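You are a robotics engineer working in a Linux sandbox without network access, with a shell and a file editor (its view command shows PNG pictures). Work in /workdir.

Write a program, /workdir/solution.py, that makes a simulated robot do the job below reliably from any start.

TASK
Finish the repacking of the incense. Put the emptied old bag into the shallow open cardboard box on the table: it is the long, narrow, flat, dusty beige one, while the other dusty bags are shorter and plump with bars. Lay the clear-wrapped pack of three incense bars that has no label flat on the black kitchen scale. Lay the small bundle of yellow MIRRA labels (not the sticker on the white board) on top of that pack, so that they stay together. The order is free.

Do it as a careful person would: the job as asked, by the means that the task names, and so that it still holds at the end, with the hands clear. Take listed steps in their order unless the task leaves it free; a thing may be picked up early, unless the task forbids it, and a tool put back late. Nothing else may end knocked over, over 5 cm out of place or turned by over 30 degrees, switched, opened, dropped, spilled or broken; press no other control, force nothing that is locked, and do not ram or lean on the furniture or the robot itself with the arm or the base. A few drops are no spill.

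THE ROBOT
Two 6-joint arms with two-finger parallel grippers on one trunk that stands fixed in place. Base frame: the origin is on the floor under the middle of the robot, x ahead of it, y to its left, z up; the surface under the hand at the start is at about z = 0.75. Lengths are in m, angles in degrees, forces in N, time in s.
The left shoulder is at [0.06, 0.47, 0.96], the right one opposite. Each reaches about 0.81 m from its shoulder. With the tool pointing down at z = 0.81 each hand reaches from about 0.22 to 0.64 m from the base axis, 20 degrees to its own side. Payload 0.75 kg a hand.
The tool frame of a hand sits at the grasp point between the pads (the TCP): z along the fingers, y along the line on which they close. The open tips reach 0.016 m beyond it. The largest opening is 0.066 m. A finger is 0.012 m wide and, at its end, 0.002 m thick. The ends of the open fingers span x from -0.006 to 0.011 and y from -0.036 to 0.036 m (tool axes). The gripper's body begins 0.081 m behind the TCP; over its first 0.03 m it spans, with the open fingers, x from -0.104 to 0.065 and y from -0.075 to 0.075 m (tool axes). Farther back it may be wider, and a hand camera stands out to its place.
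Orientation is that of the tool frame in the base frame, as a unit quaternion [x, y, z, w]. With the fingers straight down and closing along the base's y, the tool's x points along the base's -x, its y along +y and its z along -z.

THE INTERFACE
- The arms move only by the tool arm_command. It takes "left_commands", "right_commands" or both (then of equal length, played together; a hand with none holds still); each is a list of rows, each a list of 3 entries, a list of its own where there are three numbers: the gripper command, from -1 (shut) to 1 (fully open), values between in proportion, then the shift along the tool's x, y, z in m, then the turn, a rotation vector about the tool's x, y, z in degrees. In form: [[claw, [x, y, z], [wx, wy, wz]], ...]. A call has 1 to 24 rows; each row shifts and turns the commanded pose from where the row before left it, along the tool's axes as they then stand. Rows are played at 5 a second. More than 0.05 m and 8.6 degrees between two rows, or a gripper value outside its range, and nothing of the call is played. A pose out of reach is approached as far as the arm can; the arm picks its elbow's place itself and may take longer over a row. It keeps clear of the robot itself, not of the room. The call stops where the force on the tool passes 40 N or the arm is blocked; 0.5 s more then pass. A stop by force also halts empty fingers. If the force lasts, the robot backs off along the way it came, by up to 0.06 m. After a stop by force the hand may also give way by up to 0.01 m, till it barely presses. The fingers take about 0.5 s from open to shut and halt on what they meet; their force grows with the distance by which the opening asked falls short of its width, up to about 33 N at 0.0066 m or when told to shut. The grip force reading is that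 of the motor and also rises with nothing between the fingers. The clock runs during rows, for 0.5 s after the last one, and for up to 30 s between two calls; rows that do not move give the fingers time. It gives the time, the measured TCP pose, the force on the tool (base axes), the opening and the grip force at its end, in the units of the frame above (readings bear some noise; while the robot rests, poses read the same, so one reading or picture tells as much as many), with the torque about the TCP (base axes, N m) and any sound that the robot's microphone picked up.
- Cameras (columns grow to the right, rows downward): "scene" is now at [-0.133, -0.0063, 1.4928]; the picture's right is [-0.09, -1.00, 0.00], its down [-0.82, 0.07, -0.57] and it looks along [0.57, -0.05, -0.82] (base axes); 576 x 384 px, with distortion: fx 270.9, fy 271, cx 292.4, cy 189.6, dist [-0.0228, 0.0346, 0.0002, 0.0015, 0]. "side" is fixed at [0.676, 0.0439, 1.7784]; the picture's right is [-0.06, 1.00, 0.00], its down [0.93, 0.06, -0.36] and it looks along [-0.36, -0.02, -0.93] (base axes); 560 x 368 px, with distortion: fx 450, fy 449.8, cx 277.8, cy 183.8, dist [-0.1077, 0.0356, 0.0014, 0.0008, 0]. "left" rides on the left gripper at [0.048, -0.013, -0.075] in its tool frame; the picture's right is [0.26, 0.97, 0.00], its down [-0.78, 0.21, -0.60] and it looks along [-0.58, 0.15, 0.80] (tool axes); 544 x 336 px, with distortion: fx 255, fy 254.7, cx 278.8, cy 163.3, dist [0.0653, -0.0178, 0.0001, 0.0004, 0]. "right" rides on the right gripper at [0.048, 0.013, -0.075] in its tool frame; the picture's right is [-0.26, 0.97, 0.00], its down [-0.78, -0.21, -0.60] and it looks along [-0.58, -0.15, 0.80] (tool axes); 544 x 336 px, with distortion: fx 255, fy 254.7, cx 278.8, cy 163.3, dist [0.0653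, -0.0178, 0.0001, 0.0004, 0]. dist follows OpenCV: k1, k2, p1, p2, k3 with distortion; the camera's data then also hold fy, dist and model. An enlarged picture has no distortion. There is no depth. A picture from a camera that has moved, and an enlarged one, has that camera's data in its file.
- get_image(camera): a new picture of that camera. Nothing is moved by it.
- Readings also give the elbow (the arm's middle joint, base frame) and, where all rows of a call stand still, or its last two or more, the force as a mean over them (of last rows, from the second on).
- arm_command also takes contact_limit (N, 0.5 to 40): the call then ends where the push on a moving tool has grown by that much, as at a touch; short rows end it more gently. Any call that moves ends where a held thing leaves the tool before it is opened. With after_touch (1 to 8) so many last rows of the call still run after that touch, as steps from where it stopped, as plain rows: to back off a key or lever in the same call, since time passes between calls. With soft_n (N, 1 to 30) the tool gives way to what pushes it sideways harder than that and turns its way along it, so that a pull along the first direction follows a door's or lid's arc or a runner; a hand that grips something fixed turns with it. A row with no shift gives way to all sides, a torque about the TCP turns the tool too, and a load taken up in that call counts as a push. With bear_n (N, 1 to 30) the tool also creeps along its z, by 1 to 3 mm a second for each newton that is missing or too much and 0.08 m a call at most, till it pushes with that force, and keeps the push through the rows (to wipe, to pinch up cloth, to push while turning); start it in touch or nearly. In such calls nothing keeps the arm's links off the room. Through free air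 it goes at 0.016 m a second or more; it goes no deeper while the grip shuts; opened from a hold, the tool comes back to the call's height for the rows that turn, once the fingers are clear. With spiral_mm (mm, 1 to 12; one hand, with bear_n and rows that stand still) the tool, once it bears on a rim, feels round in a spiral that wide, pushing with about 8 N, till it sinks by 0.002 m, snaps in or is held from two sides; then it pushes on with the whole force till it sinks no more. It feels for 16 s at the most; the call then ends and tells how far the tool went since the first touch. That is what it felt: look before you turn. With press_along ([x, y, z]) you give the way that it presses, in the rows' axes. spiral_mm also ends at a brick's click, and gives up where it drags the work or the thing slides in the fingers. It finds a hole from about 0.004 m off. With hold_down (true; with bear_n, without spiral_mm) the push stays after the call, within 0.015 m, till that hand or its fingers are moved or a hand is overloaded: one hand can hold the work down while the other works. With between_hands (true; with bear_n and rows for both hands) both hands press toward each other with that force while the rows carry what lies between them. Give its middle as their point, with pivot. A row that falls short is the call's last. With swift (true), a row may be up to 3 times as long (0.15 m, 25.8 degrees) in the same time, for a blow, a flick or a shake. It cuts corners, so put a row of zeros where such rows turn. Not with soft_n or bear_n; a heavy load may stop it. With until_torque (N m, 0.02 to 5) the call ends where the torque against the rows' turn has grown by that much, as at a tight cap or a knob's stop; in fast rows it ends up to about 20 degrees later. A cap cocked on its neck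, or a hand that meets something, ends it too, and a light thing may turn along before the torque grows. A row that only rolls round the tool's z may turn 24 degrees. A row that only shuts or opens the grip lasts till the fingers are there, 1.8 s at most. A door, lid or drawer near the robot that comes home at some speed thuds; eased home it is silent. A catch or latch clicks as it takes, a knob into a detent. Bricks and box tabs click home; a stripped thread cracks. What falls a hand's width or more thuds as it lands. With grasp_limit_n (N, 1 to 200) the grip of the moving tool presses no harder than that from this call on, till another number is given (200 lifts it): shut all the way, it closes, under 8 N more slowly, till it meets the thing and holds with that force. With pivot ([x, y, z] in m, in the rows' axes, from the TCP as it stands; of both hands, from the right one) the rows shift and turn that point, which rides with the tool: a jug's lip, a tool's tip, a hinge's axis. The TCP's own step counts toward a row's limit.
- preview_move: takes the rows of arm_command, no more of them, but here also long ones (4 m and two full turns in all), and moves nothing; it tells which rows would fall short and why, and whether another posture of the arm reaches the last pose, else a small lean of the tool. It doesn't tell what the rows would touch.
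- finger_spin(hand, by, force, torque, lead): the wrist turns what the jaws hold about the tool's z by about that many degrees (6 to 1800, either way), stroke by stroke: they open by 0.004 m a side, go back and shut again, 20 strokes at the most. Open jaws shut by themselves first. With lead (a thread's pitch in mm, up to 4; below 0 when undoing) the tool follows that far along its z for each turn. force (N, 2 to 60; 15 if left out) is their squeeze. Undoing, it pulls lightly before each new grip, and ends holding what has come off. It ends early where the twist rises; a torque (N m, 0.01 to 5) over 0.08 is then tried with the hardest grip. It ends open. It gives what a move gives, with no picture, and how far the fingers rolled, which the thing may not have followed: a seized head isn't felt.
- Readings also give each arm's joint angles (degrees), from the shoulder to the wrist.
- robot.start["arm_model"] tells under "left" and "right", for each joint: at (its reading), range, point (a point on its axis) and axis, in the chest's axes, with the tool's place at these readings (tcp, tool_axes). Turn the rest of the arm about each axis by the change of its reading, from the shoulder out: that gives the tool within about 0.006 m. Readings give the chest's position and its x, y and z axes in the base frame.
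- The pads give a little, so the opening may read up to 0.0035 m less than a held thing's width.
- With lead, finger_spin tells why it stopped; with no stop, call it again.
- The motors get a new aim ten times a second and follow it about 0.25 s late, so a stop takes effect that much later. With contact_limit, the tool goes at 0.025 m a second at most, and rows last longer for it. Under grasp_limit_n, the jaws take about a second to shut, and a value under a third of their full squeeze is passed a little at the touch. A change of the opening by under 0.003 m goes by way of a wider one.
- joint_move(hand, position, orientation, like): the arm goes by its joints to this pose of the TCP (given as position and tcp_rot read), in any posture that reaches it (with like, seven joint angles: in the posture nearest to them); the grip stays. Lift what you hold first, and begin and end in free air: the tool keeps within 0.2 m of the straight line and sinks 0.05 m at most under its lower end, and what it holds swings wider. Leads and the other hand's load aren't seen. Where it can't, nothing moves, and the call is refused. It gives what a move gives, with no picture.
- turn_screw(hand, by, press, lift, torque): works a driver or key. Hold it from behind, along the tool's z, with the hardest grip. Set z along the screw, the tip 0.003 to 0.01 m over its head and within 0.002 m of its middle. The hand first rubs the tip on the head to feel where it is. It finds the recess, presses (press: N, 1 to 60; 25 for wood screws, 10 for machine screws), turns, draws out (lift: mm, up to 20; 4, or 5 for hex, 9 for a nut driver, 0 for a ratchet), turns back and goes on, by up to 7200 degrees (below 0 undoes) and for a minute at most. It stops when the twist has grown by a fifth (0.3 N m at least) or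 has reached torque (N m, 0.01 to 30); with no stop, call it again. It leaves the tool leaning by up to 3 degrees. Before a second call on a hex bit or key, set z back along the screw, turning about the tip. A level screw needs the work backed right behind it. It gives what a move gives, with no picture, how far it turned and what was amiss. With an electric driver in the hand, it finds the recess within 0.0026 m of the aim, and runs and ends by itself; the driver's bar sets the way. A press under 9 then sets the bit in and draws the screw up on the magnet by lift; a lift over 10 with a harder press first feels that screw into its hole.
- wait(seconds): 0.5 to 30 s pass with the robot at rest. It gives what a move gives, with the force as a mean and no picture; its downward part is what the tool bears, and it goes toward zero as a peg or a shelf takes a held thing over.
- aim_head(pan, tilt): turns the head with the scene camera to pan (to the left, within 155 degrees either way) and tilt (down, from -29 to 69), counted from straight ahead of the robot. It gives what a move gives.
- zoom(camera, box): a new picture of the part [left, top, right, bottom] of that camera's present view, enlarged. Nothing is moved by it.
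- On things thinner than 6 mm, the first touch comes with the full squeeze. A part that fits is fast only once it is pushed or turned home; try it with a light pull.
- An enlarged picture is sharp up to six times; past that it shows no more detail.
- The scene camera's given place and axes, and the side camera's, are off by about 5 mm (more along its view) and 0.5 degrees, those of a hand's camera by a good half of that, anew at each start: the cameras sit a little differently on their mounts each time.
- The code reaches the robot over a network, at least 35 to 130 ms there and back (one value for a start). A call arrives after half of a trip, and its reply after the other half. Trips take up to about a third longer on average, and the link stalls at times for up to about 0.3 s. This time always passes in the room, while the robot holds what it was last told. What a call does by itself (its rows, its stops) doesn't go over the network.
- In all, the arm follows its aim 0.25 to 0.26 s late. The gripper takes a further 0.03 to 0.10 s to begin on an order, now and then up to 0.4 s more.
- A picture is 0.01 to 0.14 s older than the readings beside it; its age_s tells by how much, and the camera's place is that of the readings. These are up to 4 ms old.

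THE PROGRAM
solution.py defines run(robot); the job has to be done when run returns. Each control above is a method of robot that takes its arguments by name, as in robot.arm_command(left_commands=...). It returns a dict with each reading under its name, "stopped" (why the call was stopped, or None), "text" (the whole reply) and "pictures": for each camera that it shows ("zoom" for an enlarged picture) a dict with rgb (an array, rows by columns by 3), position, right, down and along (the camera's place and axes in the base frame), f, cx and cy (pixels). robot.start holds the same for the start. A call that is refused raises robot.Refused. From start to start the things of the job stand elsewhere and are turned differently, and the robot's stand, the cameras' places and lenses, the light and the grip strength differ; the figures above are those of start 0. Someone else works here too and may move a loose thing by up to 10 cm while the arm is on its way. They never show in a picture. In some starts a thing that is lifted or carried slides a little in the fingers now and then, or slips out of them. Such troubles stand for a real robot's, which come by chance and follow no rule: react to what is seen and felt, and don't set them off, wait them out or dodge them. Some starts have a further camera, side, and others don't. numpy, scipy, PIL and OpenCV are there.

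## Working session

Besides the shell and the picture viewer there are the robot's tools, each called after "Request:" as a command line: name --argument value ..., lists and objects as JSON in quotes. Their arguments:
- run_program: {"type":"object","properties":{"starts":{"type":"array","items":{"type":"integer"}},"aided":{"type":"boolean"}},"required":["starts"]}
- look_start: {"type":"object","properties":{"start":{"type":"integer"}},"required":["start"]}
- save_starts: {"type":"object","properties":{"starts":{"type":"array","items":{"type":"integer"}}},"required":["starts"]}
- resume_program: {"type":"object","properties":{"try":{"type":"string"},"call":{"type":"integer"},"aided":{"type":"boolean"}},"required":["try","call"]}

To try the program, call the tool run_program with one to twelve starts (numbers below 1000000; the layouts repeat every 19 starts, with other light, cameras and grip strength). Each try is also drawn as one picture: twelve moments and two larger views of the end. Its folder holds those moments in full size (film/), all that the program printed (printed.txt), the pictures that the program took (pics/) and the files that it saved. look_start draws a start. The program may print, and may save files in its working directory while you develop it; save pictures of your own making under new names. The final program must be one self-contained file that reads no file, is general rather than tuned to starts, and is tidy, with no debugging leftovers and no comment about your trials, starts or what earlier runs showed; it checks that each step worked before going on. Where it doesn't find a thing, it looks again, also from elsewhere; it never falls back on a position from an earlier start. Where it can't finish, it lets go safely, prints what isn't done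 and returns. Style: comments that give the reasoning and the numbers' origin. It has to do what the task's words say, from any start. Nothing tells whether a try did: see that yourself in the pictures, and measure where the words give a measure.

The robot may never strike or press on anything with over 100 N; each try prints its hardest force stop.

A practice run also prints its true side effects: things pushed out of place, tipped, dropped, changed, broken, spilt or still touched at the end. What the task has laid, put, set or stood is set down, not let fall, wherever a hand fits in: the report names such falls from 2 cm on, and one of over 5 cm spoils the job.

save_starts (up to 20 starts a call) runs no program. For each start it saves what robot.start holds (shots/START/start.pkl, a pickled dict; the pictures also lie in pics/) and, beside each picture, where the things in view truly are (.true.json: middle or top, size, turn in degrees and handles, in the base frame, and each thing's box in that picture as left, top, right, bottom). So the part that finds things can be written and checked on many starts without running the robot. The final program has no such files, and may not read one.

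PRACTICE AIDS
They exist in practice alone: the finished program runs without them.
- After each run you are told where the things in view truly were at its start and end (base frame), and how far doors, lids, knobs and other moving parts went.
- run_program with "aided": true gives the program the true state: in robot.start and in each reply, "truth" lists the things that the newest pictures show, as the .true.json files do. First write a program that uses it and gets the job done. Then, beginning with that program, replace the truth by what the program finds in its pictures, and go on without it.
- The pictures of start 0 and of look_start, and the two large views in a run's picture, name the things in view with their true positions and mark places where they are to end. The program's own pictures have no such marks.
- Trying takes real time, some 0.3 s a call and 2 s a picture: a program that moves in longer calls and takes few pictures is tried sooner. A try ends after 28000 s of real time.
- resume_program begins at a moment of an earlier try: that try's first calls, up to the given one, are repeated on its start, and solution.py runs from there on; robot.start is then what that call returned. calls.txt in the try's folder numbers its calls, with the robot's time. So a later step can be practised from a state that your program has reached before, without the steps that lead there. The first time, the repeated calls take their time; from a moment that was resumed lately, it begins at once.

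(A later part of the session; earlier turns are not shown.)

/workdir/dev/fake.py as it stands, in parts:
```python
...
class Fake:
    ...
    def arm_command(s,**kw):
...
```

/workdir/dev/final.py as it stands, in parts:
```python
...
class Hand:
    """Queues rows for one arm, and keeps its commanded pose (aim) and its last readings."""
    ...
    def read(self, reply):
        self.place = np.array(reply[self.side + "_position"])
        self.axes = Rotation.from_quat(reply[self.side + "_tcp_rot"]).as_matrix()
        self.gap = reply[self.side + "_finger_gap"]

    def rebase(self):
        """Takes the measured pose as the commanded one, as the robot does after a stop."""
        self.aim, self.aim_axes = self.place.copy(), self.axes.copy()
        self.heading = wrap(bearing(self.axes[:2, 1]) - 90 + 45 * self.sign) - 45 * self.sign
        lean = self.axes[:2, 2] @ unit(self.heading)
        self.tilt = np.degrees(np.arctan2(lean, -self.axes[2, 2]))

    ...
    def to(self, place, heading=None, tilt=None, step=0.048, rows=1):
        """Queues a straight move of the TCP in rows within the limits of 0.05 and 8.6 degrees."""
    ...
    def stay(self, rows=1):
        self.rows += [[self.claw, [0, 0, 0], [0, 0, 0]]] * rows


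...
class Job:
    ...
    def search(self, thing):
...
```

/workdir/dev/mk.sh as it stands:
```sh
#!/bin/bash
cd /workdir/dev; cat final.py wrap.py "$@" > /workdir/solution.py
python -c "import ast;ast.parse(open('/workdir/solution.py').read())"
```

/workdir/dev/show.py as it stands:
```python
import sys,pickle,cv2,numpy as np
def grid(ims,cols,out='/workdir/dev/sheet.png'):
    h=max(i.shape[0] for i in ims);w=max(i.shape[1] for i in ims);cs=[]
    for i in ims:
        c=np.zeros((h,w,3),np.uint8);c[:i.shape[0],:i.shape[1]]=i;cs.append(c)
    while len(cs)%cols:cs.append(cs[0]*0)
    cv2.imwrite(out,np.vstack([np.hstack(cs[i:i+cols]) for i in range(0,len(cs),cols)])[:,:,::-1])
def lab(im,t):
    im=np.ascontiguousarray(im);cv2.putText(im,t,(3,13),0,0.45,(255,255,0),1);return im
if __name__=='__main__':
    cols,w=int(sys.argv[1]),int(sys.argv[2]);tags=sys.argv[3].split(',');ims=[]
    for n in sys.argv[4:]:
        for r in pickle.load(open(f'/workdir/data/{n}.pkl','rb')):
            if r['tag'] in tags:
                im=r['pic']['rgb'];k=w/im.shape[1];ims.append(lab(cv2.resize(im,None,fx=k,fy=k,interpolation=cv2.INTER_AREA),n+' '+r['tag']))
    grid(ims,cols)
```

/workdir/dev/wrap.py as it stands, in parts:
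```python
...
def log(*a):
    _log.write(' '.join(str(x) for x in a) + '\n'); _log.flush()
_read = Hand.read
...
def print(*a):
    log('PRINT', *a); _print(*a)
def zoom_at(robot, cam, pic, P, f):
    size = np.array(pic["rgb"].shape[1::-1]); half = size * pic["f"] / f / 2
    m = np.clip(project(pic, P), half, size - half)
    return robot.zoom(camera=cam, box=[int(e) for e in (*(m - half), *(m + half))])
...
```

Request:
run_program --starts '[110,111,129,130,149,107,123,120]' --aided true

```text
start 110: the program ran to its end; ended at 47 s after 35 calls; force stops 6, the hardest at 61 N; side effects: none; picture: runs/041_start110/film.png
truly, at the start (base frame, m): empty dusty bag middle [0.554, 0.117, 0.756]; order box top [0.456, 0.272, 0.756], turned -92.0 degrees; unlabelled incense pack middle [0.454, -0.057, 0.756], turned -38.0 degrees; kitchen scale pan top [0.518, -0.25, 0.768], turned -90.0 degrees; bundle of mirra labels middle [0.638, -0.105, 0.755], turned -2.0 degrees; open order box middle [0.456, 0.272, 0.787], turned -92.0 degrees; kitchen scale tare button middle [0.414, -0.305, 0.769], slid to -0.0 (shut 0.0, open 0.002); label slip middle [0.529, 0.115, 0.751], its own corners [[0.505, 0.124, 0.751], [0.506, 0.103, 0.751], [0.554, 0.107, 0.751], [0.552, 0.128, 0.751]], 100% lying open; kitchen scale middle [0.5, -0.25, 0.759], turned -90.0 degrees; packing tape roll middle [0.437, -0.421, 0.774], turned -90.0 degrees; sealed bundle of cellophane bags middle [0.454, 0.471, 0.752], its own corners [[0.344, 0.568, 0.753], [0.311, 0.506, 0.753], [0.564, 0.375, 0.752], [0.597, 0.437, 0.753]], 100% lying open; new cellophane bag middle [0.449, 0.477, 0.755]; crumpled empty bag middle [0.509, 0.532, 0.757]; pino incense bar middle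 [0.74, 0.105, 0.756], turned -82.0 degrees
truly, at the end (base frame, m): empty dusty bag middle [0.545, 0.146, 0.796]; order box top [0.454, 0.28, 0.756], turned -90.0 degrees; unlabelled incense pack middle [0.454, -0.057, 0.756], turned -38.0 degrees; kitchen scale pan top [0.518, -0.25, 0.768], turned -90.0 degrees; bundle of mirra labels middle [0.638, -0.105, 0.755], turned -2.0 degrees; packing tape roll middle [0.437, -0.421, 0.774], turned -90.0 degrees; new cellophane bag middle [0.449, 0.477, 0.755]; kitchen scale tare button middle [0.414, -0.305, 0.769], slid to -0.0 (shut 0.0, open 0.002); sealed bundle of cellophane bags middle [0.454, 0.472, 0.752], its own corners [[0.344, 0.568, 0.753], [0.311, 0.506, 0.753], [0.564, 0.375, 0.752], [0.597, 0.437, 0.753]], 100% lying open; crumpled empty bag middle [0.448, 0.603, 0.762]; open order box middle [0.454, 0.279, 0.787], turned -90.0 degrees; crumpled empty bag middle [0.509, 0.532, 0.757]; new cellophane bag middle [0.488, -0.625, 0.75]; kitchen scale middle [0.5, -0.25, 0.759], turned -90.0 degrees; mobile phone middle [0.575, -0.515, 0.754], turned -82.0 degrees
truly, parts that move: kitchen scale tare button slides from 0 (shut) to 2 (open) mm: -0 at the start, -0 to -0 on the way, -0 at the end
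Trouble in putting the empty bag into the box: stopped in row 3 (left hand): the force on the tool passed its limit at 40 N (the readings are from after the stop); the commanded pose is now the measured one
Trouble in drawing the arms back: stopped in row 2 (left hand): the force on the tool passed its limit at 40 N (the readings are from after the stop); the commanded pose is now the measured one
Not done: putting the empty bag into the box.

start 111: the program ran to its end; ended at 41 s after 30 calls; force stops 0; side effects: none; picture: runs/041_start111/film.png
truly, at the start (base frame, m): empty dusty bag middle [0.554, 0.067, 0.756]; order box top [0.468, 0.226, 0.756], turned -89.0 degrees; unlabelled incense pack middle [0.438, -0.093, 0.756], turned -106.0 degrees; kitchen scale pan top [0.518, -0.3, 0.768], turned -90.0 degrees; bundle of mirra labels middle [0.63, -0.118, 0.755], turned -166.0 degrees; open order box middle [0.468, 0.226, 0.787], turned -89.0 degrees; label slip middle [0.529, 0.065, 0.751], its own corners [[0.505, 0.074, 0.751], [0.506, 0.053, 0.751], [0.554, 0.057, 0.751], [0.552, 0.078, 0.751]], 100% lying open; kitchen scale tare button middle [0.414, -0.355, 0.769], slid to -0.0 (shut 0.0, open 0.002); kitchen scale middle [0.5, -0.3, 0.759], turned -90.0 degrees; sealed bundle of cellophane bags middle [0.454, 0.421, 0.752], its own corners [[0.344, 0.518, 0.753], [0.311, 0.456, 0.753], [0.564, 0.325, 0.752], [0.597, 0.387, 0.753]], 100% lying open; new cellophane bag middle [0.449, 0.427, 0.755]
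truly, at the end (base frame, m): empty dusty bag middle [0.399, 0.239, 0.785]; order box top [0.467, 0.228, 0.756], turned -88.0 degrees; unlabelled incense pack middle [0.438, -0.093, 0.756], turned -106.0 degrees; kitchen scale pan top [0.518, -0.3, 0.768], turned -90.0 degrees; bundle of mirra labels middle [0.63, -0.118, 0.755], turned -166.0 degrees; packing tape roll middle [0.437, -0.471, 0.774], turned -90.0 degrees; kitchen scale tare button middle [0.414, -0.355, 0.769], slid to -0.0 (shut 0.0, open 0.002); new cellophane bag middle [0.449, 0.427, 0.755]; sealed bundle of cellophane bags middle [0.454, 0.421, 0.752], its own corners [[0.344, 0.518, 0.753], [0.311, 0.456, 0.753], [0.564, 0.325, 0.752], [0.597, 0.387, 0.753]], 100% lying open; crumpled empty bag middle [0.448, 0.553, 0.762]; crumpled empty bag middle [0.509, 0.482, 0.757]; label slip middle [0.361, 0.206, 0.772], its own corners [[0.342, 0.214, 0.757], [0.345, 0.193, 0.756], [0.379, 0.197, 0.789], [0.376, 0.218, 0.79]], 85% lying open; kitchen scale middle [0.5, -0.3, 0.759], turned -90.0 degrees; open order box middle [0.467, 0.228, 0.787], turned -88.0 degrees; dusty pino bag middle [0.526, 0.233, 0.801]; pino incense bar middle [0.53, 0.237, 0.798], turned 68.0 degrees
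truly, parts that move: kitchen scale tare button slides from 0 (shut) to 2 (open) mm: -0 at the start, -0 to -0 on the way, -0 at the end
All three steps are done.

start 129: the program ran to its end; ended at 40 s after 32 calls; force stops 0; side effects: none; picture: runs/041_start129/film.png
truly, at the start (base frame, m): empty dusty bag middle [0.554, 0.117, 0.756]; order box top [0.456, 0.272, 0.756], turned -92.0 degrees; unlabelled incense pack middle [0.454, -0.057, 0.756], turned -38.0 degrees; kitchen scale pan top [0.518, -0.25, 0.768], turned -90.0 degrees; bundle of mirra labels middle [0.638, -0.105, 0.755], turned -2.0 degrees; open order box middle [0.456, 0.272, 0.787], turned -92.0 degrees; tape strip middle [0.3, 0.136, 0.75], turned -96.0 degrees; label slip middle [0.529, 0.115, 0.751], its own corners [[0.505, 0.124, 0.751], [0.506, 0.103, 0.751], [0.554, 0.107, 0.751], [0.552, 0.128, 0.751]], 100% lying open; sealed bundle of cellophane bags middle [0.454, 0.471, 0.752], its own corners [[0.344, 0.568, 0.753], [0.311, 0.506, 0.753], [0.564, 0.375, 0.752], [0.597, 0.437, 0.753]], 100% lying open; kitchen scale tare button middle [0.414, -0.305, 0.769], slid to -0.0 (shut 0.0, open 0.002); new cellophane bag middle [0.449, 0.477, 0.755]; kitchen scale middle [0.5, -0.25, 0.759], turned -90.0 degrees; pino incense bar middle [0.74, 0.105, 0.756], turned -82.0 degrees; crumpled empty bag middle [0.509, 0.532, 0.757]
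truly, at the end (base frame, m): empty dusty bag middle [0.42, 0.282, 0.791]; order box top [0.423, 0.285, 0.756], turned -94.0 degrees; unlabelled incense pack middle [0.454, -0.057, 0.756], turned -38.0 degrees; kitchen scale pan top [0.518, -0.25, 0.768], turned -90.0 degrees; bundle of mirra labels middle [0.638, -0.105, 0.755], turned -2.0 degrees; packing tape roll middle [0.437, -0.421, 0.774], turned -90.0 degrees; new cellophane bag middle [0.449, 0.477, 0.755]; sealed bundle of cellophane bags middle [0.454, 0.471, 0.752], its own corners [[0.344, 0.568, 0.753], [0.311, 0.506, 0.753], [0.564, 0.375, 0.752], [0.597, 0.437, 0.753]], 100% lying open; kitchen scale tare button middle [0.414, -0.305, 0.769], slid to -0.0 (shut 0.0, open 0.002); open order box middle [0.423, 0.284, 0.787], turned -94.0 degrees; crumpled empty bag middle [0.448, 0.603, 0.762]; pino incense bar middle [0.531, 0.275, 0.83], turned 62.0 degrees; dusty pino bag middle [0.532, 0.266, 0.826]; crumpled empty bag middle [0.509, 0.532, 0.757]; label slip middle [0.431, 0.222, 0.756], its own corners [[0.449, 0.203, 0.757], [0.429, 0.196, 0.758], [0.413, 0.242, 0.756], [0.433, 0.249, 0.756]], 100% lying open; new cellophane bag middle [0.488, -0.625, 0.75]
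truly, parts that move: kitchen scale tare button slides from 0 (shut) to 2 (open) mm: -0 at the start, -0 to -0 on the way, -0 at the end
Not done: putting the empty bag into the box.

start 130: the program ran to its end; ended at 27 s after 20 calls; force stops 0; side effects: none; picture: runs/041_start130/film.png
truly, at the start (base frame, m): empty dusty bag middle [0.554, 0.067, 0.756]; order box top [0.468, 0.226, 0.756], turned -89.0 degrees; unlabelled incense pack middle [0.438, -0.093, 0.756], turned -106.0 degrees; kitchen scale pan top [0.518, -0.3, 0.768], turned -90.0 degrees; bundle of mirra labels middle [0.63, -0.118, 0.755], turned -166.0 degrees; tape strip middle [0.3, 0.086, 0.75], turned -96.0 degrees; kitchen scale tare button middle [0.414, -0.355, 0.769], slid to -0.0 (shut 0.0, open 0.002); open order box middle [0.468, 0.226, 0.787], turned -89.0 degrees; kitchen scale middle [0.5, -0.3, 0.759], turned -90.0 degrees; label slip middle [0.529, 0.065, 0.751], its own corners [[0.505, 0.074, 0.751], [0.506, 0.053, 0.751], [0.554, 0.057, 0.751], [0.552, 0.078, 0.751]], 100% lying open; packing tape roll middle [0.437, -0.471, 0.774], turned -90.0 degrees; sealed bundle of cellophane bags middle [0.454, 0.421, 0.752], its own corners [[0.344, 0.518, 0.753], [0.311, 0.456, 0.753], [0.564, 0.325, 0.752], [0.597, 0.387, 0.753]], 100% lying open; new cellophane bag middle [0.449, 0.427, 0.755]
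truly, at the end (base frame, m): empty dusty bag middle [0.554, 0.067, 0.756]; order box top [0.468, 0.226, 0.756], turned -89.0 degrees; unlabelled incense pack middle [0.438, -0.093, 0.756], turned -106.0 degrees; kitchen scale pan top [0.518, -0.3, 0.768], turned -90.0 degrees; bundle of mirra labels middle [0.63, -0.118, 0.755], turned -166.0 degrees; packing tape roll middle [0.437, -0.471, 0.774], turned -90.0 degrees; kitchen scale tare button middle [0.414, -0.355, 0.769], slid to -0.0 (shut 0.0, open 0.002); new cellophane bag middle [0.449, 0.427, 0.755]; crumpled empty bag middle [0.448, 0.553, 0.762]; sealed bundle of cellophane bags middle [0.454, 0.421, 0.752], its own corners [[0.344, 0.518, 0.753], [0.311, 0.456, 0.753], [0.564, 0.325, 0.752], [0.597, 0.387, 0.753]], 100% lying open; crumpled empty bag middle [0.509, 0.482, 0.757]; kitchen scale middle [0.5, -0.3, 0.759], turned -90.0 degrees; open order box middle [0.468, 0.226, 0.787], turned -89.0 degrees; new cellophane bag middle [0.488, -0.675, 0.75]; mobile phone middle [0.575, -0.565, 0.754], turned -82.0 degrees
truly, parts that move: kitchen scale tare button slides from 0 (shut) to 2 (open) mm: -0 at the start, -0 to -0 on the way, -0 at the end
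Trouble in putting the empty bag into the box: a pose was out of reach
Trouble in drawing the arms back: a pose was out of reach
Trouble in drawing the arms back: a pose was out of reach
Trouble in drawing the arms back: a pose was out of reach
Not done: putting the empty bag into the box.

start 149: the program ran to its end; ended at 33 s after 23 calls; force stops 0; side effects: none; picture: runs/041_start149/film.png
truly, at the start (base frame, m): empty dusty bag middle [0.554, 0.067, 0.756]; order box top [0.468, 0.226, 0.756], turned -89.0 degrees; unlabelled incense pack middle [0.438, -0.093, 0.756], turned -106.0 degrees; kitchen scale pan top [0.518, -0.3, 0.768], turned -90.0 degrees; bundle of mirra labels middle [0.63, -0.118, 0.755], turned -166.0 degrees; tape strip middle [0.3, 0.086, 0.75], turned -96.0 degrees; open order box middle [0.468, 0.226, 0.787], turned -89.0 degrees; kitchen scale tare button middle [0.414, -0.355, 0.769], slid to -0.0 (shut 0.0, open 0.002); kitchen scale middle [0.5, -0.3, 0.759], turned -90.0 degrees; label slip middle [0.529, 0.065, 0.751], its own corners [[0.505, 0.074, 0.751], [0.506, 0.053, 0.751], [0.554, 0.057, 0.751], [0.552, 0.078, 0.751]], 100% lying open; packing tape roll middle [0.437, -0.471, 0.774], turned -90.0 degrees; sealed bundle of cellophane bags middle [0.454, 0.421, 0.752], its own corners [[0.344, 0.518, 0.753], [0.311, 0.456, 0.753], [0.564, 0.325, 0.752], [0.597, 0.387, 0.753]], 100% lying open; new cellophane bag middle [0.449, 0.427, 0.755]
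truly, at the end (base frame, m): empty dusty bag middle [0.554, 0.067, 0.756]; order box top [0.465, 0.23, 0.756], turned -87.0 degrees; unlabelled incense pack middle [0.438, -0.093, 0.756], turned -106.0 degrees; kitchen scale pan top [0.518, -0.3, 0.768], turned -90.0 degrees; bundle of mirra labels middle [0.63, -0.118, 0.755], turned -166.0 degrees; packing tape roll middle [0.437, -0.471, 0.774], turned -90.0 degrees; kitchen scale tare button middle [0.414, -0.355, 0.769], slid to -0.0 (shut 0.0, open 0.002); new cellophane bag middle [0.449, 0.428, 0.755]; sealed bundle of cellophane bags middle [0.454, 0.421, 0.752], its own corners [[0.344, 0.518, 0.753], [0.311, 0.456, 0.753], [0.564, 0.325, 0.752], [0.597, 0.387, 0.753]], 100% lying open; crumpled empty bag middle [0.448, 0.553, 0.762]; crumpled empty bag middle [0.509, 0.482, 0.757]; kitchen scale middle [0.5, -0.3, 0.759], turned -90.0 degrees; open order box middle [0.465, 0.229, 0.787], turned -87.0 degrees; new cellophane bag middle [0.488, -0.675, 0.75]; mobile phone middle [0.575, -0.565, 0.754], turned -82.0 degrees
truly, parts that move: kitchen scale tare button slides from 0 (shut) to 2 (open) mm: -0 at the start, -0 to -0 on the way, -0 at the end
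Trouble in putting the empty bag into the box: a pose was out of reach
Not done: putting the empty bag into the box.

start 107: the program ran to its end; ended at 38 s after 30 calls; force stops 0; side effects: none; picture: runs/041_start107/film.png
truly, at the start (base frame, m): empty dusty bag middle [0.554, 0.217, 0.756]; order box top [0.468, 0.376, 0.756], turned -89.0 degrees; unlabelled incense pack middle [0.379, 0.015, 0.756], turned 69.0 degrees; kitchen scale pan top [0.518, -0.15, 0.768], turned -90.0 degrees; bundle of mirra labels middle [0.617, 0.122, 0.755], turned -101.0 degrees; open order box middle [0.468, 0.376, 0.787], turned -89.0 degrees; label slip middle [0.529, 0.215, 0.751], its own corners [[0.505, 0.224, 0.751], [0.506, 0.203, 0.751], [0.554, 0.207, 0.751], [0.552, 0.228, 0.751]], 100% lying open; kitchen scale tare button middle [0.414, -0.205, 0.769], slid to -0.0 (shut 0.0, open 0.002); kitchen scale middle [0.5, -0.15, 0.759], turned -90.0 degrees; packing tape roll middle [0.437, -0.321, 0.774], turned -90.0 degrees
truly, at the end (base frame, m): empty dusty bag middle [0.419, 0.373, 0.787]; order box top [0.456, 0.384, 0.757], turned -86.0 degrees; unlabelled incense pack middle [0.379, 0.015, 0.756], turned 69.0 degrees; kitchen scale pan top [0.518, -0.15, 0.768], turned -90.0 degrees; bundle of mirra labels middle [0.617, 0.122, 0.755], turned -101.0 degrees; label slip middle [0.405, 0.37, 0.771], its own corners [[0.408, 0.344, 0.771], [0.423, 0.354, 0.782], [0.402, 0.396, 0.772], [0.388, 0.386, 0.76]], 96% lying open; open order box middle [0.456, 0.383, 0.788], turned -86.0 degrees; packing tape roll middle [0.437, -0.321, 0.774], turned -90.0 degrees; dusty pino bag middle [0.52, 0.362, 0.785]; new cellophane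 bag middle [0.448, 0.581, 0.755]; pino incense bar middle [0.521, 0.371, 0.781], turned 45.0 degrees; pino incense bar middle [0.528, 0.344, 0.794], turned 46.0 degrees; sealed bundle of cellophane bags middle [0.454, 0.571, 0.752], its own corners [[0.344, 0.668, 0.753], [0.311, 0.606, 0.753], [0.564, 0.475, 0.752], [0.597, 0.537, 0.753]], 100% lying open; new cellophane bag middle [0.488, -0.525, 0.75]; tape strip middle [0.3, 0.236, 0.75], turned -96.0 degrees; new cellophane bag middle [0.488, -0.605, 0.75]
truly, parts that move: kitchen scale tare button slides from 0 (shut) to 2 (open) mm: -0 at the start, -0 to -0 on the way, -0 at the end
All three steps are done.

start 123: the program ran to its end; ended at 39 s after 31 calls; force stops 0; side effects: none; picture: runs/041_start123/film.png
truly, at the start (base frame, m): empty dusty bag middle [0.504, 0.066, 0.756]; order box top [0.418, 0.226, 0.756], turned -89.0 degrees; unlabelled incense pack middle [0.375, -0.096, 0.756], turned -2.0 degrees; kitchen scale pan top [0.468, -0.3, 0.768], turned -90.0 degrees; bundle of mirra labels middle [0.622, -0.085, 0.755], turned -9.0 degrees; kitchen scale tare button middle [0.364, -0.355, 0.769], slid to -0.0 (shut 0.0, open 0.002); open order box middle [0.418, 0.226, 0.787], turned -89.0 degrees; label slip middle [0.479, 0.065, 0.751], its own corners [[0.455, 0.074, 0.751], [0.456, 0.053, 0.751], [0.504, 0.057, 0.751], [0.502, 0.077, 0.751]], 100% lying open; kitchen scale middle [0.45, -0.3, 0.759], turned -90.0 degrees; packing tape roll middle [0.387, -0.471, 0.774], turned -90.0 degrees; pino incense bar middle [0.69, 0.055, 0.756], turned -82.0 degrees; sealed bundle of cellophane bags middle [0.404, 0.421, 0.752], its own corners [[0.294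, 0.518, 0.753], [0.262, 0.456, 0.753], [0.514, 0.324, 0.752], [0.547, 0.387, 0.753]], 100% lying open; new cellophane bag middle [0.399, 0.427, 0.755]; pino incense bar middle [0.695, 0.039, 0.756], turned -82.0 degrees
truly, at the end (base frame, m): empty dusty bag middle [0.354, 0.237, 0.775]; order box top [0.392, 0.24, 0.757], turned -85.0 degrees; unlabelled incense pack middle [0.375, -0.096, 0.756], turned -2.0 degrees; kitchen scale pan top [0.468, -0.3, 0.768], turned -90.0 degrees; bundle of mirra labels middle [0.622, -0.085, 0.755], turned -9.0 degrees; packing tape roll middle [0.387, -0.471, 0.774], turned -90.0 degrees; kitchen scale tare button middle [0.364, -0.355, 0.769], slid to -0.0 (shut 0.0, open 0.002); new cellophane bag middle [0.392, 0.434, 0.755]; sealed bundle of cellophane bags middle [0.404, 0.421, 0.752], its own corners [[0.294, 0.518, 0.753], [0.262, 0.456, 0.753], [0.514, 0.325, 0.752], [0.547, 0.387, 0.753]], 100% lying open; crumpled empty bag middle [0.398, 0.552, 0.762]; crumpled empty bag middle [0.457, 0.483, 0.756]; open order box middle [0.392, 0.24, 0.788], turned -85.0 degrees; kitchen scale middle [0.45, -0.3, 0.759], turned -90.0 degrees; dusty pino bag middle [0.461, 0.225, 0.791]; pino incense bar middle [0.476, 0.218, 0.798], turned 57.0 degrees; label slip middle [0.338, 0.195, 0.764], its own corners [[0.335, 0.169, 0.764], [0.354, 0.175, 0.77], [0.341, 0.221, 0.764], [0.322, 0.215, 0.758]], 100% lying open
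truly, parts that move: kitchen scale tare button slides from 0 (shut) to 2 (open) mm: -0 at the start, -0 to -0 on the way, -0 at the end
All three steps are done.

start 120: the program ran to its end; ended at 40 s after 31 calls; force stops 0; side effects: none; picture: runs/041_start120/film.png
truly, at the start (base frame, m): empty dusty bag middle [0.504, 0.066, 0.756]; order box top [0.418, 0.226, 0.756], turned -89.0 degrees; unlabelled incense pack middle [0.384, -0.078, 0.756], turned 66.0 degrees; kitchen scale pan top [0.468, -0.3, 0.768], turned -90.0 degrees; bundle of mirra labels middle [0.561, -0.073, 0.755], turned -55.0 degrees; open order box middle [0.418, 0.226, 0.787], turned -89.0 degrees; label slip middle [0.479, 0.065, 0.751], its own corners [[0.455, 0.074, 0.751], [0.456, 0.053, 0.751], [0.504, 0.057, 0.751], [0.502, 0.077, 0.751]], 100% lying open; kitchen scale tare button middle [0.364, -0.355, 0.769], slid to -0.0 (shut 0.0, open 0.002); kitchen scale middle [0.45, -0.3, 0.759], turned -90.0 degrees; sealed bundle of cellophane bags middle [0.404, 0.421, 0.752], its own corners [[0.294, 0.518, 0.753], [0.262, 0.456, 0.753], [0.514, 0.324, 0.752], [0.547, 0.387, 0.753]], 100% lying open; new cellophane bag middle [0.399, 0.427, 0.755]; packing tape roll middle [0.387, -0.471, 0.774], turned -90.0 degrees; pino incense bar middle [0.69, 0.055, 0.756], turned -82.0 degrees; pino incense bar middle [0.695, 0.039, 0.756], turned -82.0 degrees; dusty pino bag middle [0.705, 0.049, 0.757]
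truly, at the end (base frame, m): empty dusty bag middle [0.355, 0.219, 0.786]; order box top [0.406, 0.231, 0.756], turned -88.0 degrees; unlabelled incense pack middle [0.384, -0.078, 0.756], turned 66.0 degrees; kitchen scale pan top [0.468, -0.3, 0.768], turned -90.0 degrees; bundle of mirra labels middle [0.561, -0.073, 0.755], turned -55.0 degrees; packing tape roll middle [0.387, -0.471, 0.774], turned -90.0 degrees; kitchen scale tare button middle [0.364, -0.355, 0.769], slid to -0.0 (shut 0.0, open 0.002); new cellophane bag middle [0.399, 0.428, 0.755]; sealed bundle of cellophane bags middle [0.404, 0.421, 0.752], its own corners [[0.294, 0.518, 0.753], [0.262, 0.456, 0.753], [0.514, 0.324, 0.752], [0.547, 0.387, 0.753]], 100% lying open; crumpled empty bag middle [0.398, 0.552, 0.762]; crumpled empty bag middle [0.459, 0.482, 0.757]; kitchen scale middle [0.45, -0.3, 0.759], turned -90.0 degrees; open order box middle [0.406, 0.23, 0.787], turned -88.0 degrees; pino incense bar middle [0.503, 0.228, 0.823], turned 62.0 degrees; dusty pino bag middle [0.494, 0.223, 0.818]; mobile phone middle [0.525, -0.565, 0.754], turned -82.0 degrees
truly, parts that move: kitchen scale tare button slides from 0 (shut) to 2 (open) mm: -0 at the start, -0 to -0 on the way, -0 at the end
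All three steps are done.
```

```bash
cd /workdir/dev; python ends.py 041 4 440
```

```text
107 None t 31.6 pack -139,164,-12 lab -183,185,-1 | mid (160,95,37) top 95 (126,130,17) (141,8,95) (173,-11,73) (189,149,30) pino (60,77,35) str 0.243
110 None t 33.5 pack -64,193,-12 lab 75,174,-1 | mid (31,-30,46) top 84 (-81,9,11) (-73,-29,11) (138,-101,11) (153,-62,0) pino None str 0.022
111 None t 34.3 pack -80,207,-12 lab 191,-28,-1 | mid (190,116,35) top 69 (107,119,28) (136,152,26) (242,56,6) (249,98,7) pino (63,105,51) str 0.232
120 None t 33.7 pack -84,221,-12 lab -159,76,-1 | mid (174,93,36) top 85 (82,108,54) (157,146,29) (249,-1,39) (249,-1,39) pino (35,92,68) str 0.229
123 None t 32.4 pack -93,204,-12 lab 19,246,-1 | mid (161,103,25) top 49 (88,109,16) (170,0,33) (189,-3,25) (180,155,37) pino (55,82,41) str 0.201
129 None t 33.2 pack -64,193,-12 lab 75,174,-1 | mid (125,100,41) top 116 (81,16,15) (121,1,17) (148,152,37) (166,141,41) pino (13,92,76) str 0.193
130 None t 8.5 pack -80,207,-12 lab 191,-28,-1 | mid (39,-57,6) top 15 (-110,-70,3) (-106,-23,3) (188,-90,2) (192,-48,2) pino None str 0.016
149 None t 15.0 pack -80,207,-12 lab 191,-28,-1 | mid (42,-63,6) top 15 (-106,-81,3) (-105,-34,3) (192,-91,2) (195,-49,2) pino None str 0.008
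```

View /workdir/dev/sheet.png

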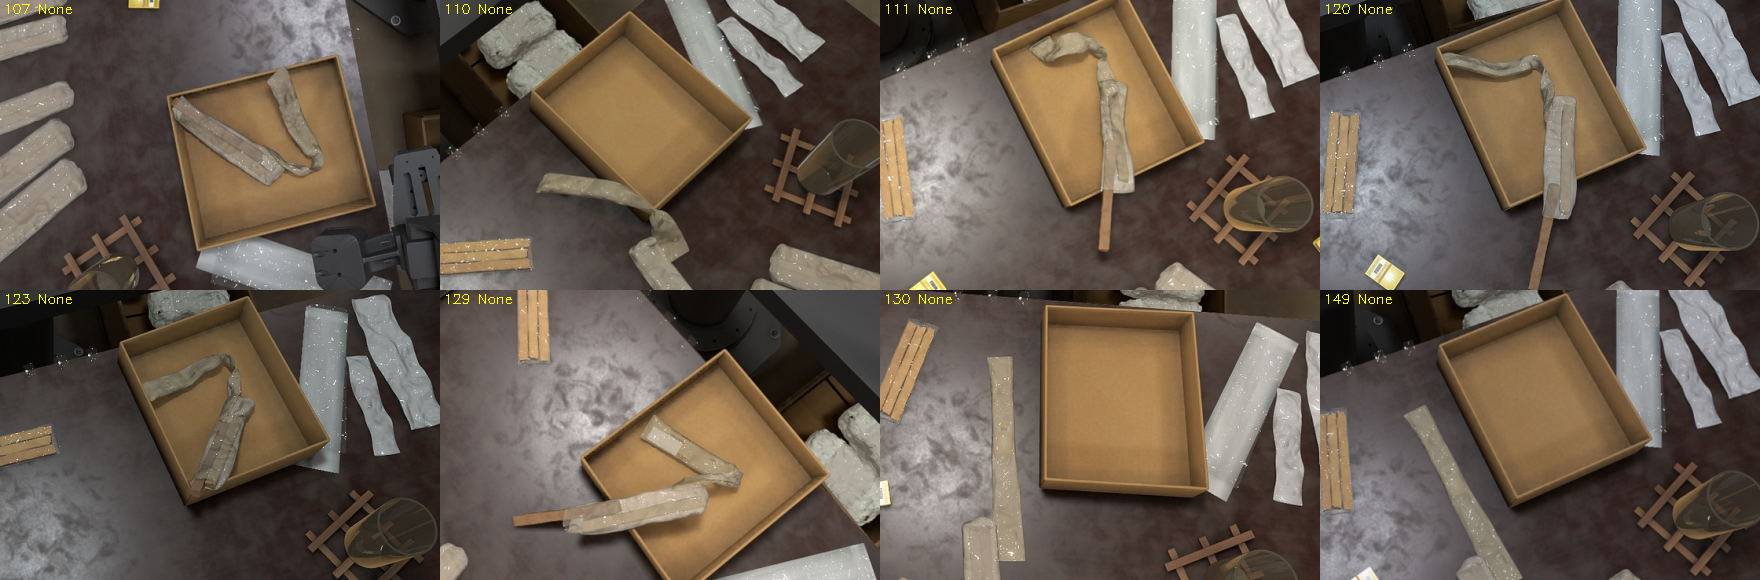

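```bash
cd /workdir; for n in 110 130 129; do echo == $n; grep -v "^r " runs/041_start$n/log.txt | cut -c1-150 | awk 'NR>4' | head -34; done; grep -n "" runs/041_start110/calls.txt | sed -n 10,30p
```

```text
== 110
l t=7.8 p=[0.5502 0.1079 0.8736] err=[-5.4  1.5  4.5] h=6 a=25 F=[-17.7, 14.7, 1.4] gap=0.0659 
   sight empty bag [0.5388 0.1222] 8 0.750 0.33 0.33 0.32
l t=9.3 p=[0.5822 0.1294 0.8032] err=[-2.7  0.8  4.1] h=8 a=25 F=[-18.7, 14.6, 5.0] gap=0.054 
   sight empty bag [0.5408 0.1224] 8 0.750 0.35 0.33 0.33
l t=10.9 p=[0.5867 0.1265 0.7663] err=[-1.8 -1.5  6.2] h=8 a=25 F=[-20.6, 14.9, 9.1] gap=0.054 
l t=11.8 p=[0.5873 0.1258 0.7663] err=[-1.2 -2.2 11.2] h=8 a=25 F=[-22.4, 15.5, 11.8] gap=0.0537 
l t=12.6 p=[0.5889 0.124  0.7661] err=[ 0.4 -4.  16. ] h=8 a=25 F=[-24.0, 17.6, 15.4] gap=0.0529 
   borne at -3.0
l t=14.8 p=[0.5883 0.1254 0.7708] err=[-0.2 -2.6  6.7] h=8 a=25 F=[-5.6, 3.3, 4.8] gap=0.0542 
l t=15.7 p=[0.5875 0.1261 0.7665] err=[-1.  -1.9  5.1] h=8 a=25 F=[-15.4, 10.6, 7.0] gap=0.0538 
l t=17.6 p=[0.5868 0.1266 0.7661] err=[-1.7 -1.4 -5.4] h=8 a=25 F=[5.8, -5.7, 0.6] gap=0.0056 
l t=18.9 p=[0.5864 0.1268 0.7661] err=[-2.1 -1.2 -5.4] h=8 a=25 F=[-5.9, 4.2, -0.6] gap=0.0017 
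l t=21.2 p=[0.581  0.1231 0.8321] err=[ -2.8   4.4 -27. ] h=8 a=25 F=[0.2, 1.4, -9.5] gap=0.0017 
l t=23.1 p=[0.5931 0.1324 0.8777] err=[ -9.7  -6.5 -46.4] h=-7 a=25 F=[5.4, -4.5, 1.3] gap=0.0017 stopped in row 5 (left hand): the force on the tool 
l t=24.5 p=[0.5999 0.138  0.8997] err=[ -2.9  -0.9 -24.4] h=-7 a=25 F=[0.0, -1.9, -8.8] gap=0.0017 
l t=25.5 p=[0.6005 0.1385 0.9011] err=[ -0.4 -72.1 -23. ] h=-27 a=25 F=[5.7, -4.2, 2.6] gap=0.0017 stopped in row 2 (left hand): the force on the tool
l t=26.6 p=[0.6001 0.1392 0.8997] err=[ -0.8 -71.4 -24.4] h=-27 a=25 F=[-16.3, 11.7, -4.4] gap=0.0017 stopped in row 2 (left hand): the force on the t
l t=27.6 p=[0.5993 0.1399 0.8979] err=[ -1.6 -70.7 -26.2] h=-27 a=25 F=[-16.3, 12.0, -4.8] gap=0.0017 stopped in row 3 (left hand): the force on the t
l t=28.9 p=[0.5982 0.1486 0.8896] err=[ -2.7 -62.  -34.5] h=-27 a=25 F=[-27.6, 19.3, -3.9] gap=0.0017 stopped in row 3 (left hand): the force on the t
PRINT Trouble in putting the empty bag into the box: stopped in row 3 (left hand): the force on the tool passed its limit at 40 N (the readings are fr
l t=29.9 p=[0.5976 0.1443 0.8881] err=[-0.6 -4.3 10.5] h=-9 a=22 F=[14.6, -10.1, 9.6] gap=0.0017 
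l t=31.2 p=[0.5977 0.1443 0.8879] err=[-0.5 -4.3 22.3] h=-9 a=22 F=[6.3, -5.3, 1.9] gap=0.0017 stopped in row 2 (left hand): the force on the tool pas
l t=33.5 p=[0.5957 0.1459 0.9128] err=[ -2.    1.6 -20.1] h=-9 a=22 F=[0.8, 1.5, -7.6] gap=0.0545 
PRINT Trouble in drawing the arms back: stopped in row 2 (left hand): the force on the tool passed its limit at 40 N (the readings are from after the 
   see box n=3 [0.462 0.27 ] 0 0.750 0.50
   stretch 0.022
PRINT Not done: putting the empty bag into the box.
== 130
l t=7.2 p=[0.5272 0.0703 0.873 ] err=[-4.2  0.6  3.6] h=6 a=33 F=[-13.9, 14.7, 0.9] gap=0.066 
   sight empty bag [0.5765 0.0613] 9 0.750 0.25 0.27 0.23
l t=8.5 p=[0.5948 0.0643 0.8057] err=[-5.9 -0.8  6.3] h=9 a=33 F=[-21.1, 20.3, 2.3] gap=0.0542 
PRINT Trouble in putting the empty bag into the box: a pose was out of reach
PRINT Trouble in drawing the arms back: a pose was out of reach
PRINT Trouble in drawing the arms back: a pose was out of reach
PRINT Trouble in drawing the arms back: a pose was out of reach
   see box n=3 [0.47 0.23] 0 0.750 0.57
   stretch 0.016
PRINT Not done: putting the empty bag into the box.
== 129
l t=7.7 p=[0.5561 0.1148 0.8735] err=[-2.8  2.   4.4] h=6 a=25 F=[-16.8, 14.5, 0.7] gap=0.0659 
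   sight empty bag [0.5439 0.1167] 9 0.750 0.29 0.27 0.28
l t=8.9 p=[0.5894 0.1233 0.804 ] err=[-0.3 -0.6  4.9] h=9 a=25 F=[-18.9, 15.3, 4.2] gap=0.054 
   sight empty bag [0.5462 0.115 ] 10 0.750 0.33 0.33 0.29
l t=10.5 p=[0.5926 0.1209 0.7682] err=[ 1.5 -2.7  8.1] h=9 a=25 F=[0.8, -0.9, 4.9] gap=0.054 
l t=11.3 p=[0.5938 0.1205 0.7668] err=[ 2.7 -3.1 11.7] h=9 a=25 F=[-7.3, 4.6, 7.8] gap=0.054 
l t=12.1 p=[0.5954 0.12   0.7668] err=[ 4.3 -3.6 16.7] h=9 a=25 F=[-1.6, -0.1, 9.6] gap=0.0541 
   borne at -2.3
l t=14.4 p=[0.5921 0.1212 0.7721] err=[ 1.  -2.4  7.3] h=9 a=25 F=[-3.4, 3.3, 6.0] gap=0.054 
l t=15.2 p=[0.5921 0.1212 0.7685] err=[ 1.  -2.4  7. ] h=9 a=25 F=[-1.7, 1.4, 5.6] gap=0.054 
l t=16.6 p=[0.5907 0.1232 0.7668] err=[-0.4 -0.4 -6.7] h=9 a=25 F=[-3.6, 3.2, -1.3] gap=0.0045 
l t=17.9 p=[0.5902 0.1235 0.7669] err=[-0.9 -0.1 -6.6] h=9 a=25 F=[6.3, -5.5, 0.5] gap=0.0016 
l t=20.1 p=[0.5858 0.1205 0.8323] err=[ -2.4   5.3 -26.8] h=9 a=25 F=[0.1, -0.2, -9.4] gap=0.0016 
l t=21.7 p=[0.6046 0.1355 0.8993] err=[ -2.3   0.1 -24.9] h=-6 a=26 F=[12.8, -9.5, -4.4] gap=0.0016 
l t=23.7 p=[0.604  0.2059 0.9038] err=[ -1.3  -1.2 -20.3] h=-26 a=25 F=[23.5, -12.5, -1.3] gap=0.0016 
l t=25.4 p=[0.5173 0.238  0.9127] err=[  0.1  -0.6 -11.7] h=-31 a=37 F=[15.9, -7.5, -3.7] gap=0.0016 
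l t=26.6 p=[0.4751 0.2703 0.8913] err=[ 1.8  0.6 -8.1] h=-21 a=37 F=[14.1, -6.5, -4.7] gap=0.0016 
l t=28.6 p=[0.4255 0.2982 0.8559] err=[ 1.1 -1.5 -3.5] h=-1 a=37 F=[11.2, -6.1, -4.8] gap=0.0016 
l t=31.4 p=[0.3917 0.3277 0.8034] err=[ 0.3 -2.6  4.8] h=29 a=18 F=[-11.1, 5.7, 2.5] gap=0.0016 
l t=33.2 p=[0.3888 0.3307 0.9002] err=[-2.6  0.4 -8.4] h=29 a=18 F=[-0.3, -1.0, -9.0] gap=0.0301 
   see box n=3 [0.4272 0.2831] -4 0.750 0.43
   stretch 0.193
PRINT Not done: putting the empty bag into the box.
10:10 9.4 s get_image
11:11 10.9 s arm_command
12:12 11.8 s arm_command
13:13 12.6 s arm_command
14:14 14.8 s arm_command
15:15 15.7 s arm_command
16:16 17.6 s arm_command
17:17 18.9 s arm_command
18:18 21.2 s arm_command
19:19 23.1 s arm_command
20:20 24.5 s arm_command
21:21 25.5 s arm_command
22:22 26.6 s arm_command
23:23 27.6 s arm_command
24:24 28.9 s arm_command
25:25 29.9 s arm_command
26:26 31.2 s arm_command
27:27 33.5 s arm_command
28:28 38.9 s arm_command
29:29 42.4 s arm_command
30:30 42.5 s zoom
```

```bash
cd /workdir; python - <<'EOF'
import glob,re,collections
R=collections.defaultdict(list)
for d in sorted(glob.glob('runs/0*_start*')):
    try:L=open(d+'/log.txt').read().split('\n')
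    except: continue
    run,n=d[5:8],int(d.split('start')[-1])
    if run<'022' or run in('023','024','026','028','030','031','032','034','035','036','037'):continue
    held=[l for l in L if l.startswith('l t=') and re.search(r'gap=0\.00[0-3]',l)]
    if not held: continue
    st=[l for l in held if 'force on' in l]
    z=re.search(r'p=\[\S+\s+\S+\s+(\S+?)\s*\]',st[0]).group(1) if st else ''
    R[n].append(f"{run}:{len(st)}"+(f"@{z}" if st else ''))
for n in sorted(R,key=lambda n:(n%19,n)):print(n%19,n,' '.join(R[n]))
EOF
grep -l "slipped\|left the tool" runs/*/log.txt runs/*/printed.txt 2>/dev/null | sed 's/runs.//; s/.log.txt//; s/.printed.txt//' | sort -u | tr '\n' ' '
```

```text
0 114 022:0
0 133 027:0
1 115 022:0
5 100 022:0
6 101 022:0
6 120 025:0 027:0 029:0 041:0
7 102 022:9@0.8288
7 121 025:0
8 103 022:3@0.7669
8 122 025:0
9 123 025:1@0.7686 027:5@0.8149 029:0 033:0 038:0 041:0
10 124 025:0
11 125 025:0 027:0 029:0 038:0
12 107 033:0 038:0 041:0
12 126 025:0 029:0 033:0 038:0
13 108 022:0
13 127 025:0 027:0
14 109 022:0
14 128 025:0 027:0 029:0 033:0 038:0
15 110 022:0 033:4@0.8289 038:3@0.8388 039:2@0.7712 040:0 041:6@0.8777
15 129 027:0 029:0 033:0 039:0 040:0 041:0
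15 148 039:0 040:0
16 111 022:1@0.8712 029:0 033:1@0.8467 038:2@0.7714 039:2@0.896 040:0 041:0
16 130 027:0 029:3@0.7735 033:0 038:0 039:0 040:0
16 149 039:0 040:0
17 112 022:0
18 113 022:0
007_start8 008_start36 013_start100 013_start108 039_start110 
```

```bash
cd /workdir/dev; cat > x6.py <<'EOF'

def run(robot):
    L = Hand(robot, 'left'); L.claw = -1.0
    def go(tag, **k):
        r = robot.arm_command(left_commands=L.rows, **k); L.rows = []
        log(tag, r['time'], r['left_position'], (1000*(np.array(r['left_position'])-L.aim)).round(0), r['left_contact_force'], r['left_finger_gap'], r['left_grasp_force'], r['left_joint angles'], (r['stopped'] or '')[:60])
        _read(L, r)
        if r['stopped']: L.rebase()
    def wait(tag):
        for _ in range(3):
            r = robot.wait(seconds=0.5); log(tag, r['time'], r['left_position'], r['left_contact_force'], r['left_finger_gap'], r['left_grasp_force'], r['right_contact_force'])
    wait('w')
    for sq in (10, 4, 2, 1):
        L.stay(3); go(f'sq{sq}', grasp_limit_n=sq)
        for d in ([0, 0.036, 0.0], [0, -0.036, 0.0], [0, 0.036, 0.01], [0, -0.036, 0]):
            L.to(L.aim + d, step=0.012); go('  move')
        wait('w')
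    head = robot.get_image(camera='scene')['pictures']['scene']
    zoom_at(robot, 'scene', head, [0.60, 0.12, 0.84], 900)
    robot.get_image(camera='left')
EOF
./mk.sh x6.py
```

```text
(no output)
```

Request:
resume_program --try "runs/041_start110" --call 21 --aided true

```text
start 110: the program ran to its end; ended at 69 s after 38 calls; force stops 17, the hardest at 61 N; side effects: old bag is still touched; picture: runs/042_start110/film.png
truly, at the start (base frame, m): empty dusty bag middle [0.554, 0.117, 0.756]; order box top [0.456, 0.272, 0.756], turned -92.0 degrees; unlabelled incense pack middle [0.454, -0.057, 0.756], turned -38.0 degrees; kitchen scale pan top [0.518, -0.25, 0.768], turned -90.0 degrees; bundle of mirra labels middle [0.638, -0.105, 0.755], turned -2.0 degrees; open order box middle [0.456, 0.272, 0.787], turned -92.0 degrees; kitchen scale tare button middle [0.414, -0.305, 0.769], slid to -0.0 (shut 0.0, open 0.002); label slip middle [0.529, 0.115, 0.751], its own corners [[0.505, 0.124, 0.751], [0.506, 0.103, 0.751], [0.554, 0.107, 0.751], [0.552, 0.128, 0.751]], 100% lying open; kitchen scale middle [0.5, -0.25, 0.759], turned -90.0 degrees; packing tape roll middle [0.437, -0.421, 0.774], turned -90.0 degrees; sealed bundle of cellophane bags middle [0.454, 0.471, 0.752], its own corners [[0.344, 0.568, 0.753], [0.311, 0.506, 0.753], [0.564, 0.375, 0.752], [0.597, 0.437, 0.753]], 100% lying open; new cellophane bag middle [0.449, 0.477, 0.755]; crumpled empty bag middle [0.509, 0.532, 0.757]; pino incense bar middle [0.74, 0.105, 0.756], turned -82.0 degrees
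truly, at the end (base frame, m): empty dusty bag middle [0.532, 0.141, 0.8]; order box top [0.454, 0.28, 0.756], turned -90.0 degrees; unlabelled incense pack middle [0.454, -0.057, 0.756], turned -38.0 degrees; kitchen scale pan top [0.518, -0.25, 0.768], turned -90.0 degrees; bundle of mirra labels middle [0.638, -0.105, 0.755], turned -2.0 degrees; label slip middle [0.454, 0.149, 0.771], its own corners [[0.435, 0.162, 0.757], [0.433, 0.141, 0.757], [0.472, 0.137, 0.785], [0.474, 0.157, 0.785]], 92% lying open; dusty pino bag middle [0.679, 0.116, 0.761]; pino incense bar middle [0.675, 0.11, 0.758], turned -91.0 degrees; pino incense bar middle [0.68, 0.122, 0.758], turned -90.0 degrees; pino label slip middle [0.729, 0.106, 0.765], its own corners [[0.706, 0.124, 0.773], [0.703, 0.093, 0.758], [0.751, 0.088, 0.758], [0.754, 0.119, 0.773]], 100% lying open; open order box middle [0.454, 0.279, 0.787], turned -90.0 degrees; canela incense bar middle [0.84, 0.174, 0.756], turned -79.0 degrees; rosa incense bar middle [0.837, 0.064, 0.756], turned -84.0 degrees; canela incense bar middle [0.845, 0.16, 0.756], turned -79.0 degrees; rosa incense bar middle [0.841, 0.05, 0.756], turned -84.0 degrees; dusty canela bag middle [0.855, 0.169, 0.757]
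truly, parts that move: kitchen scale tare button slides from 0 (shut) to 2 (open) mm: -0 at the start, -0 to -0 on the way, -0 at the end
```

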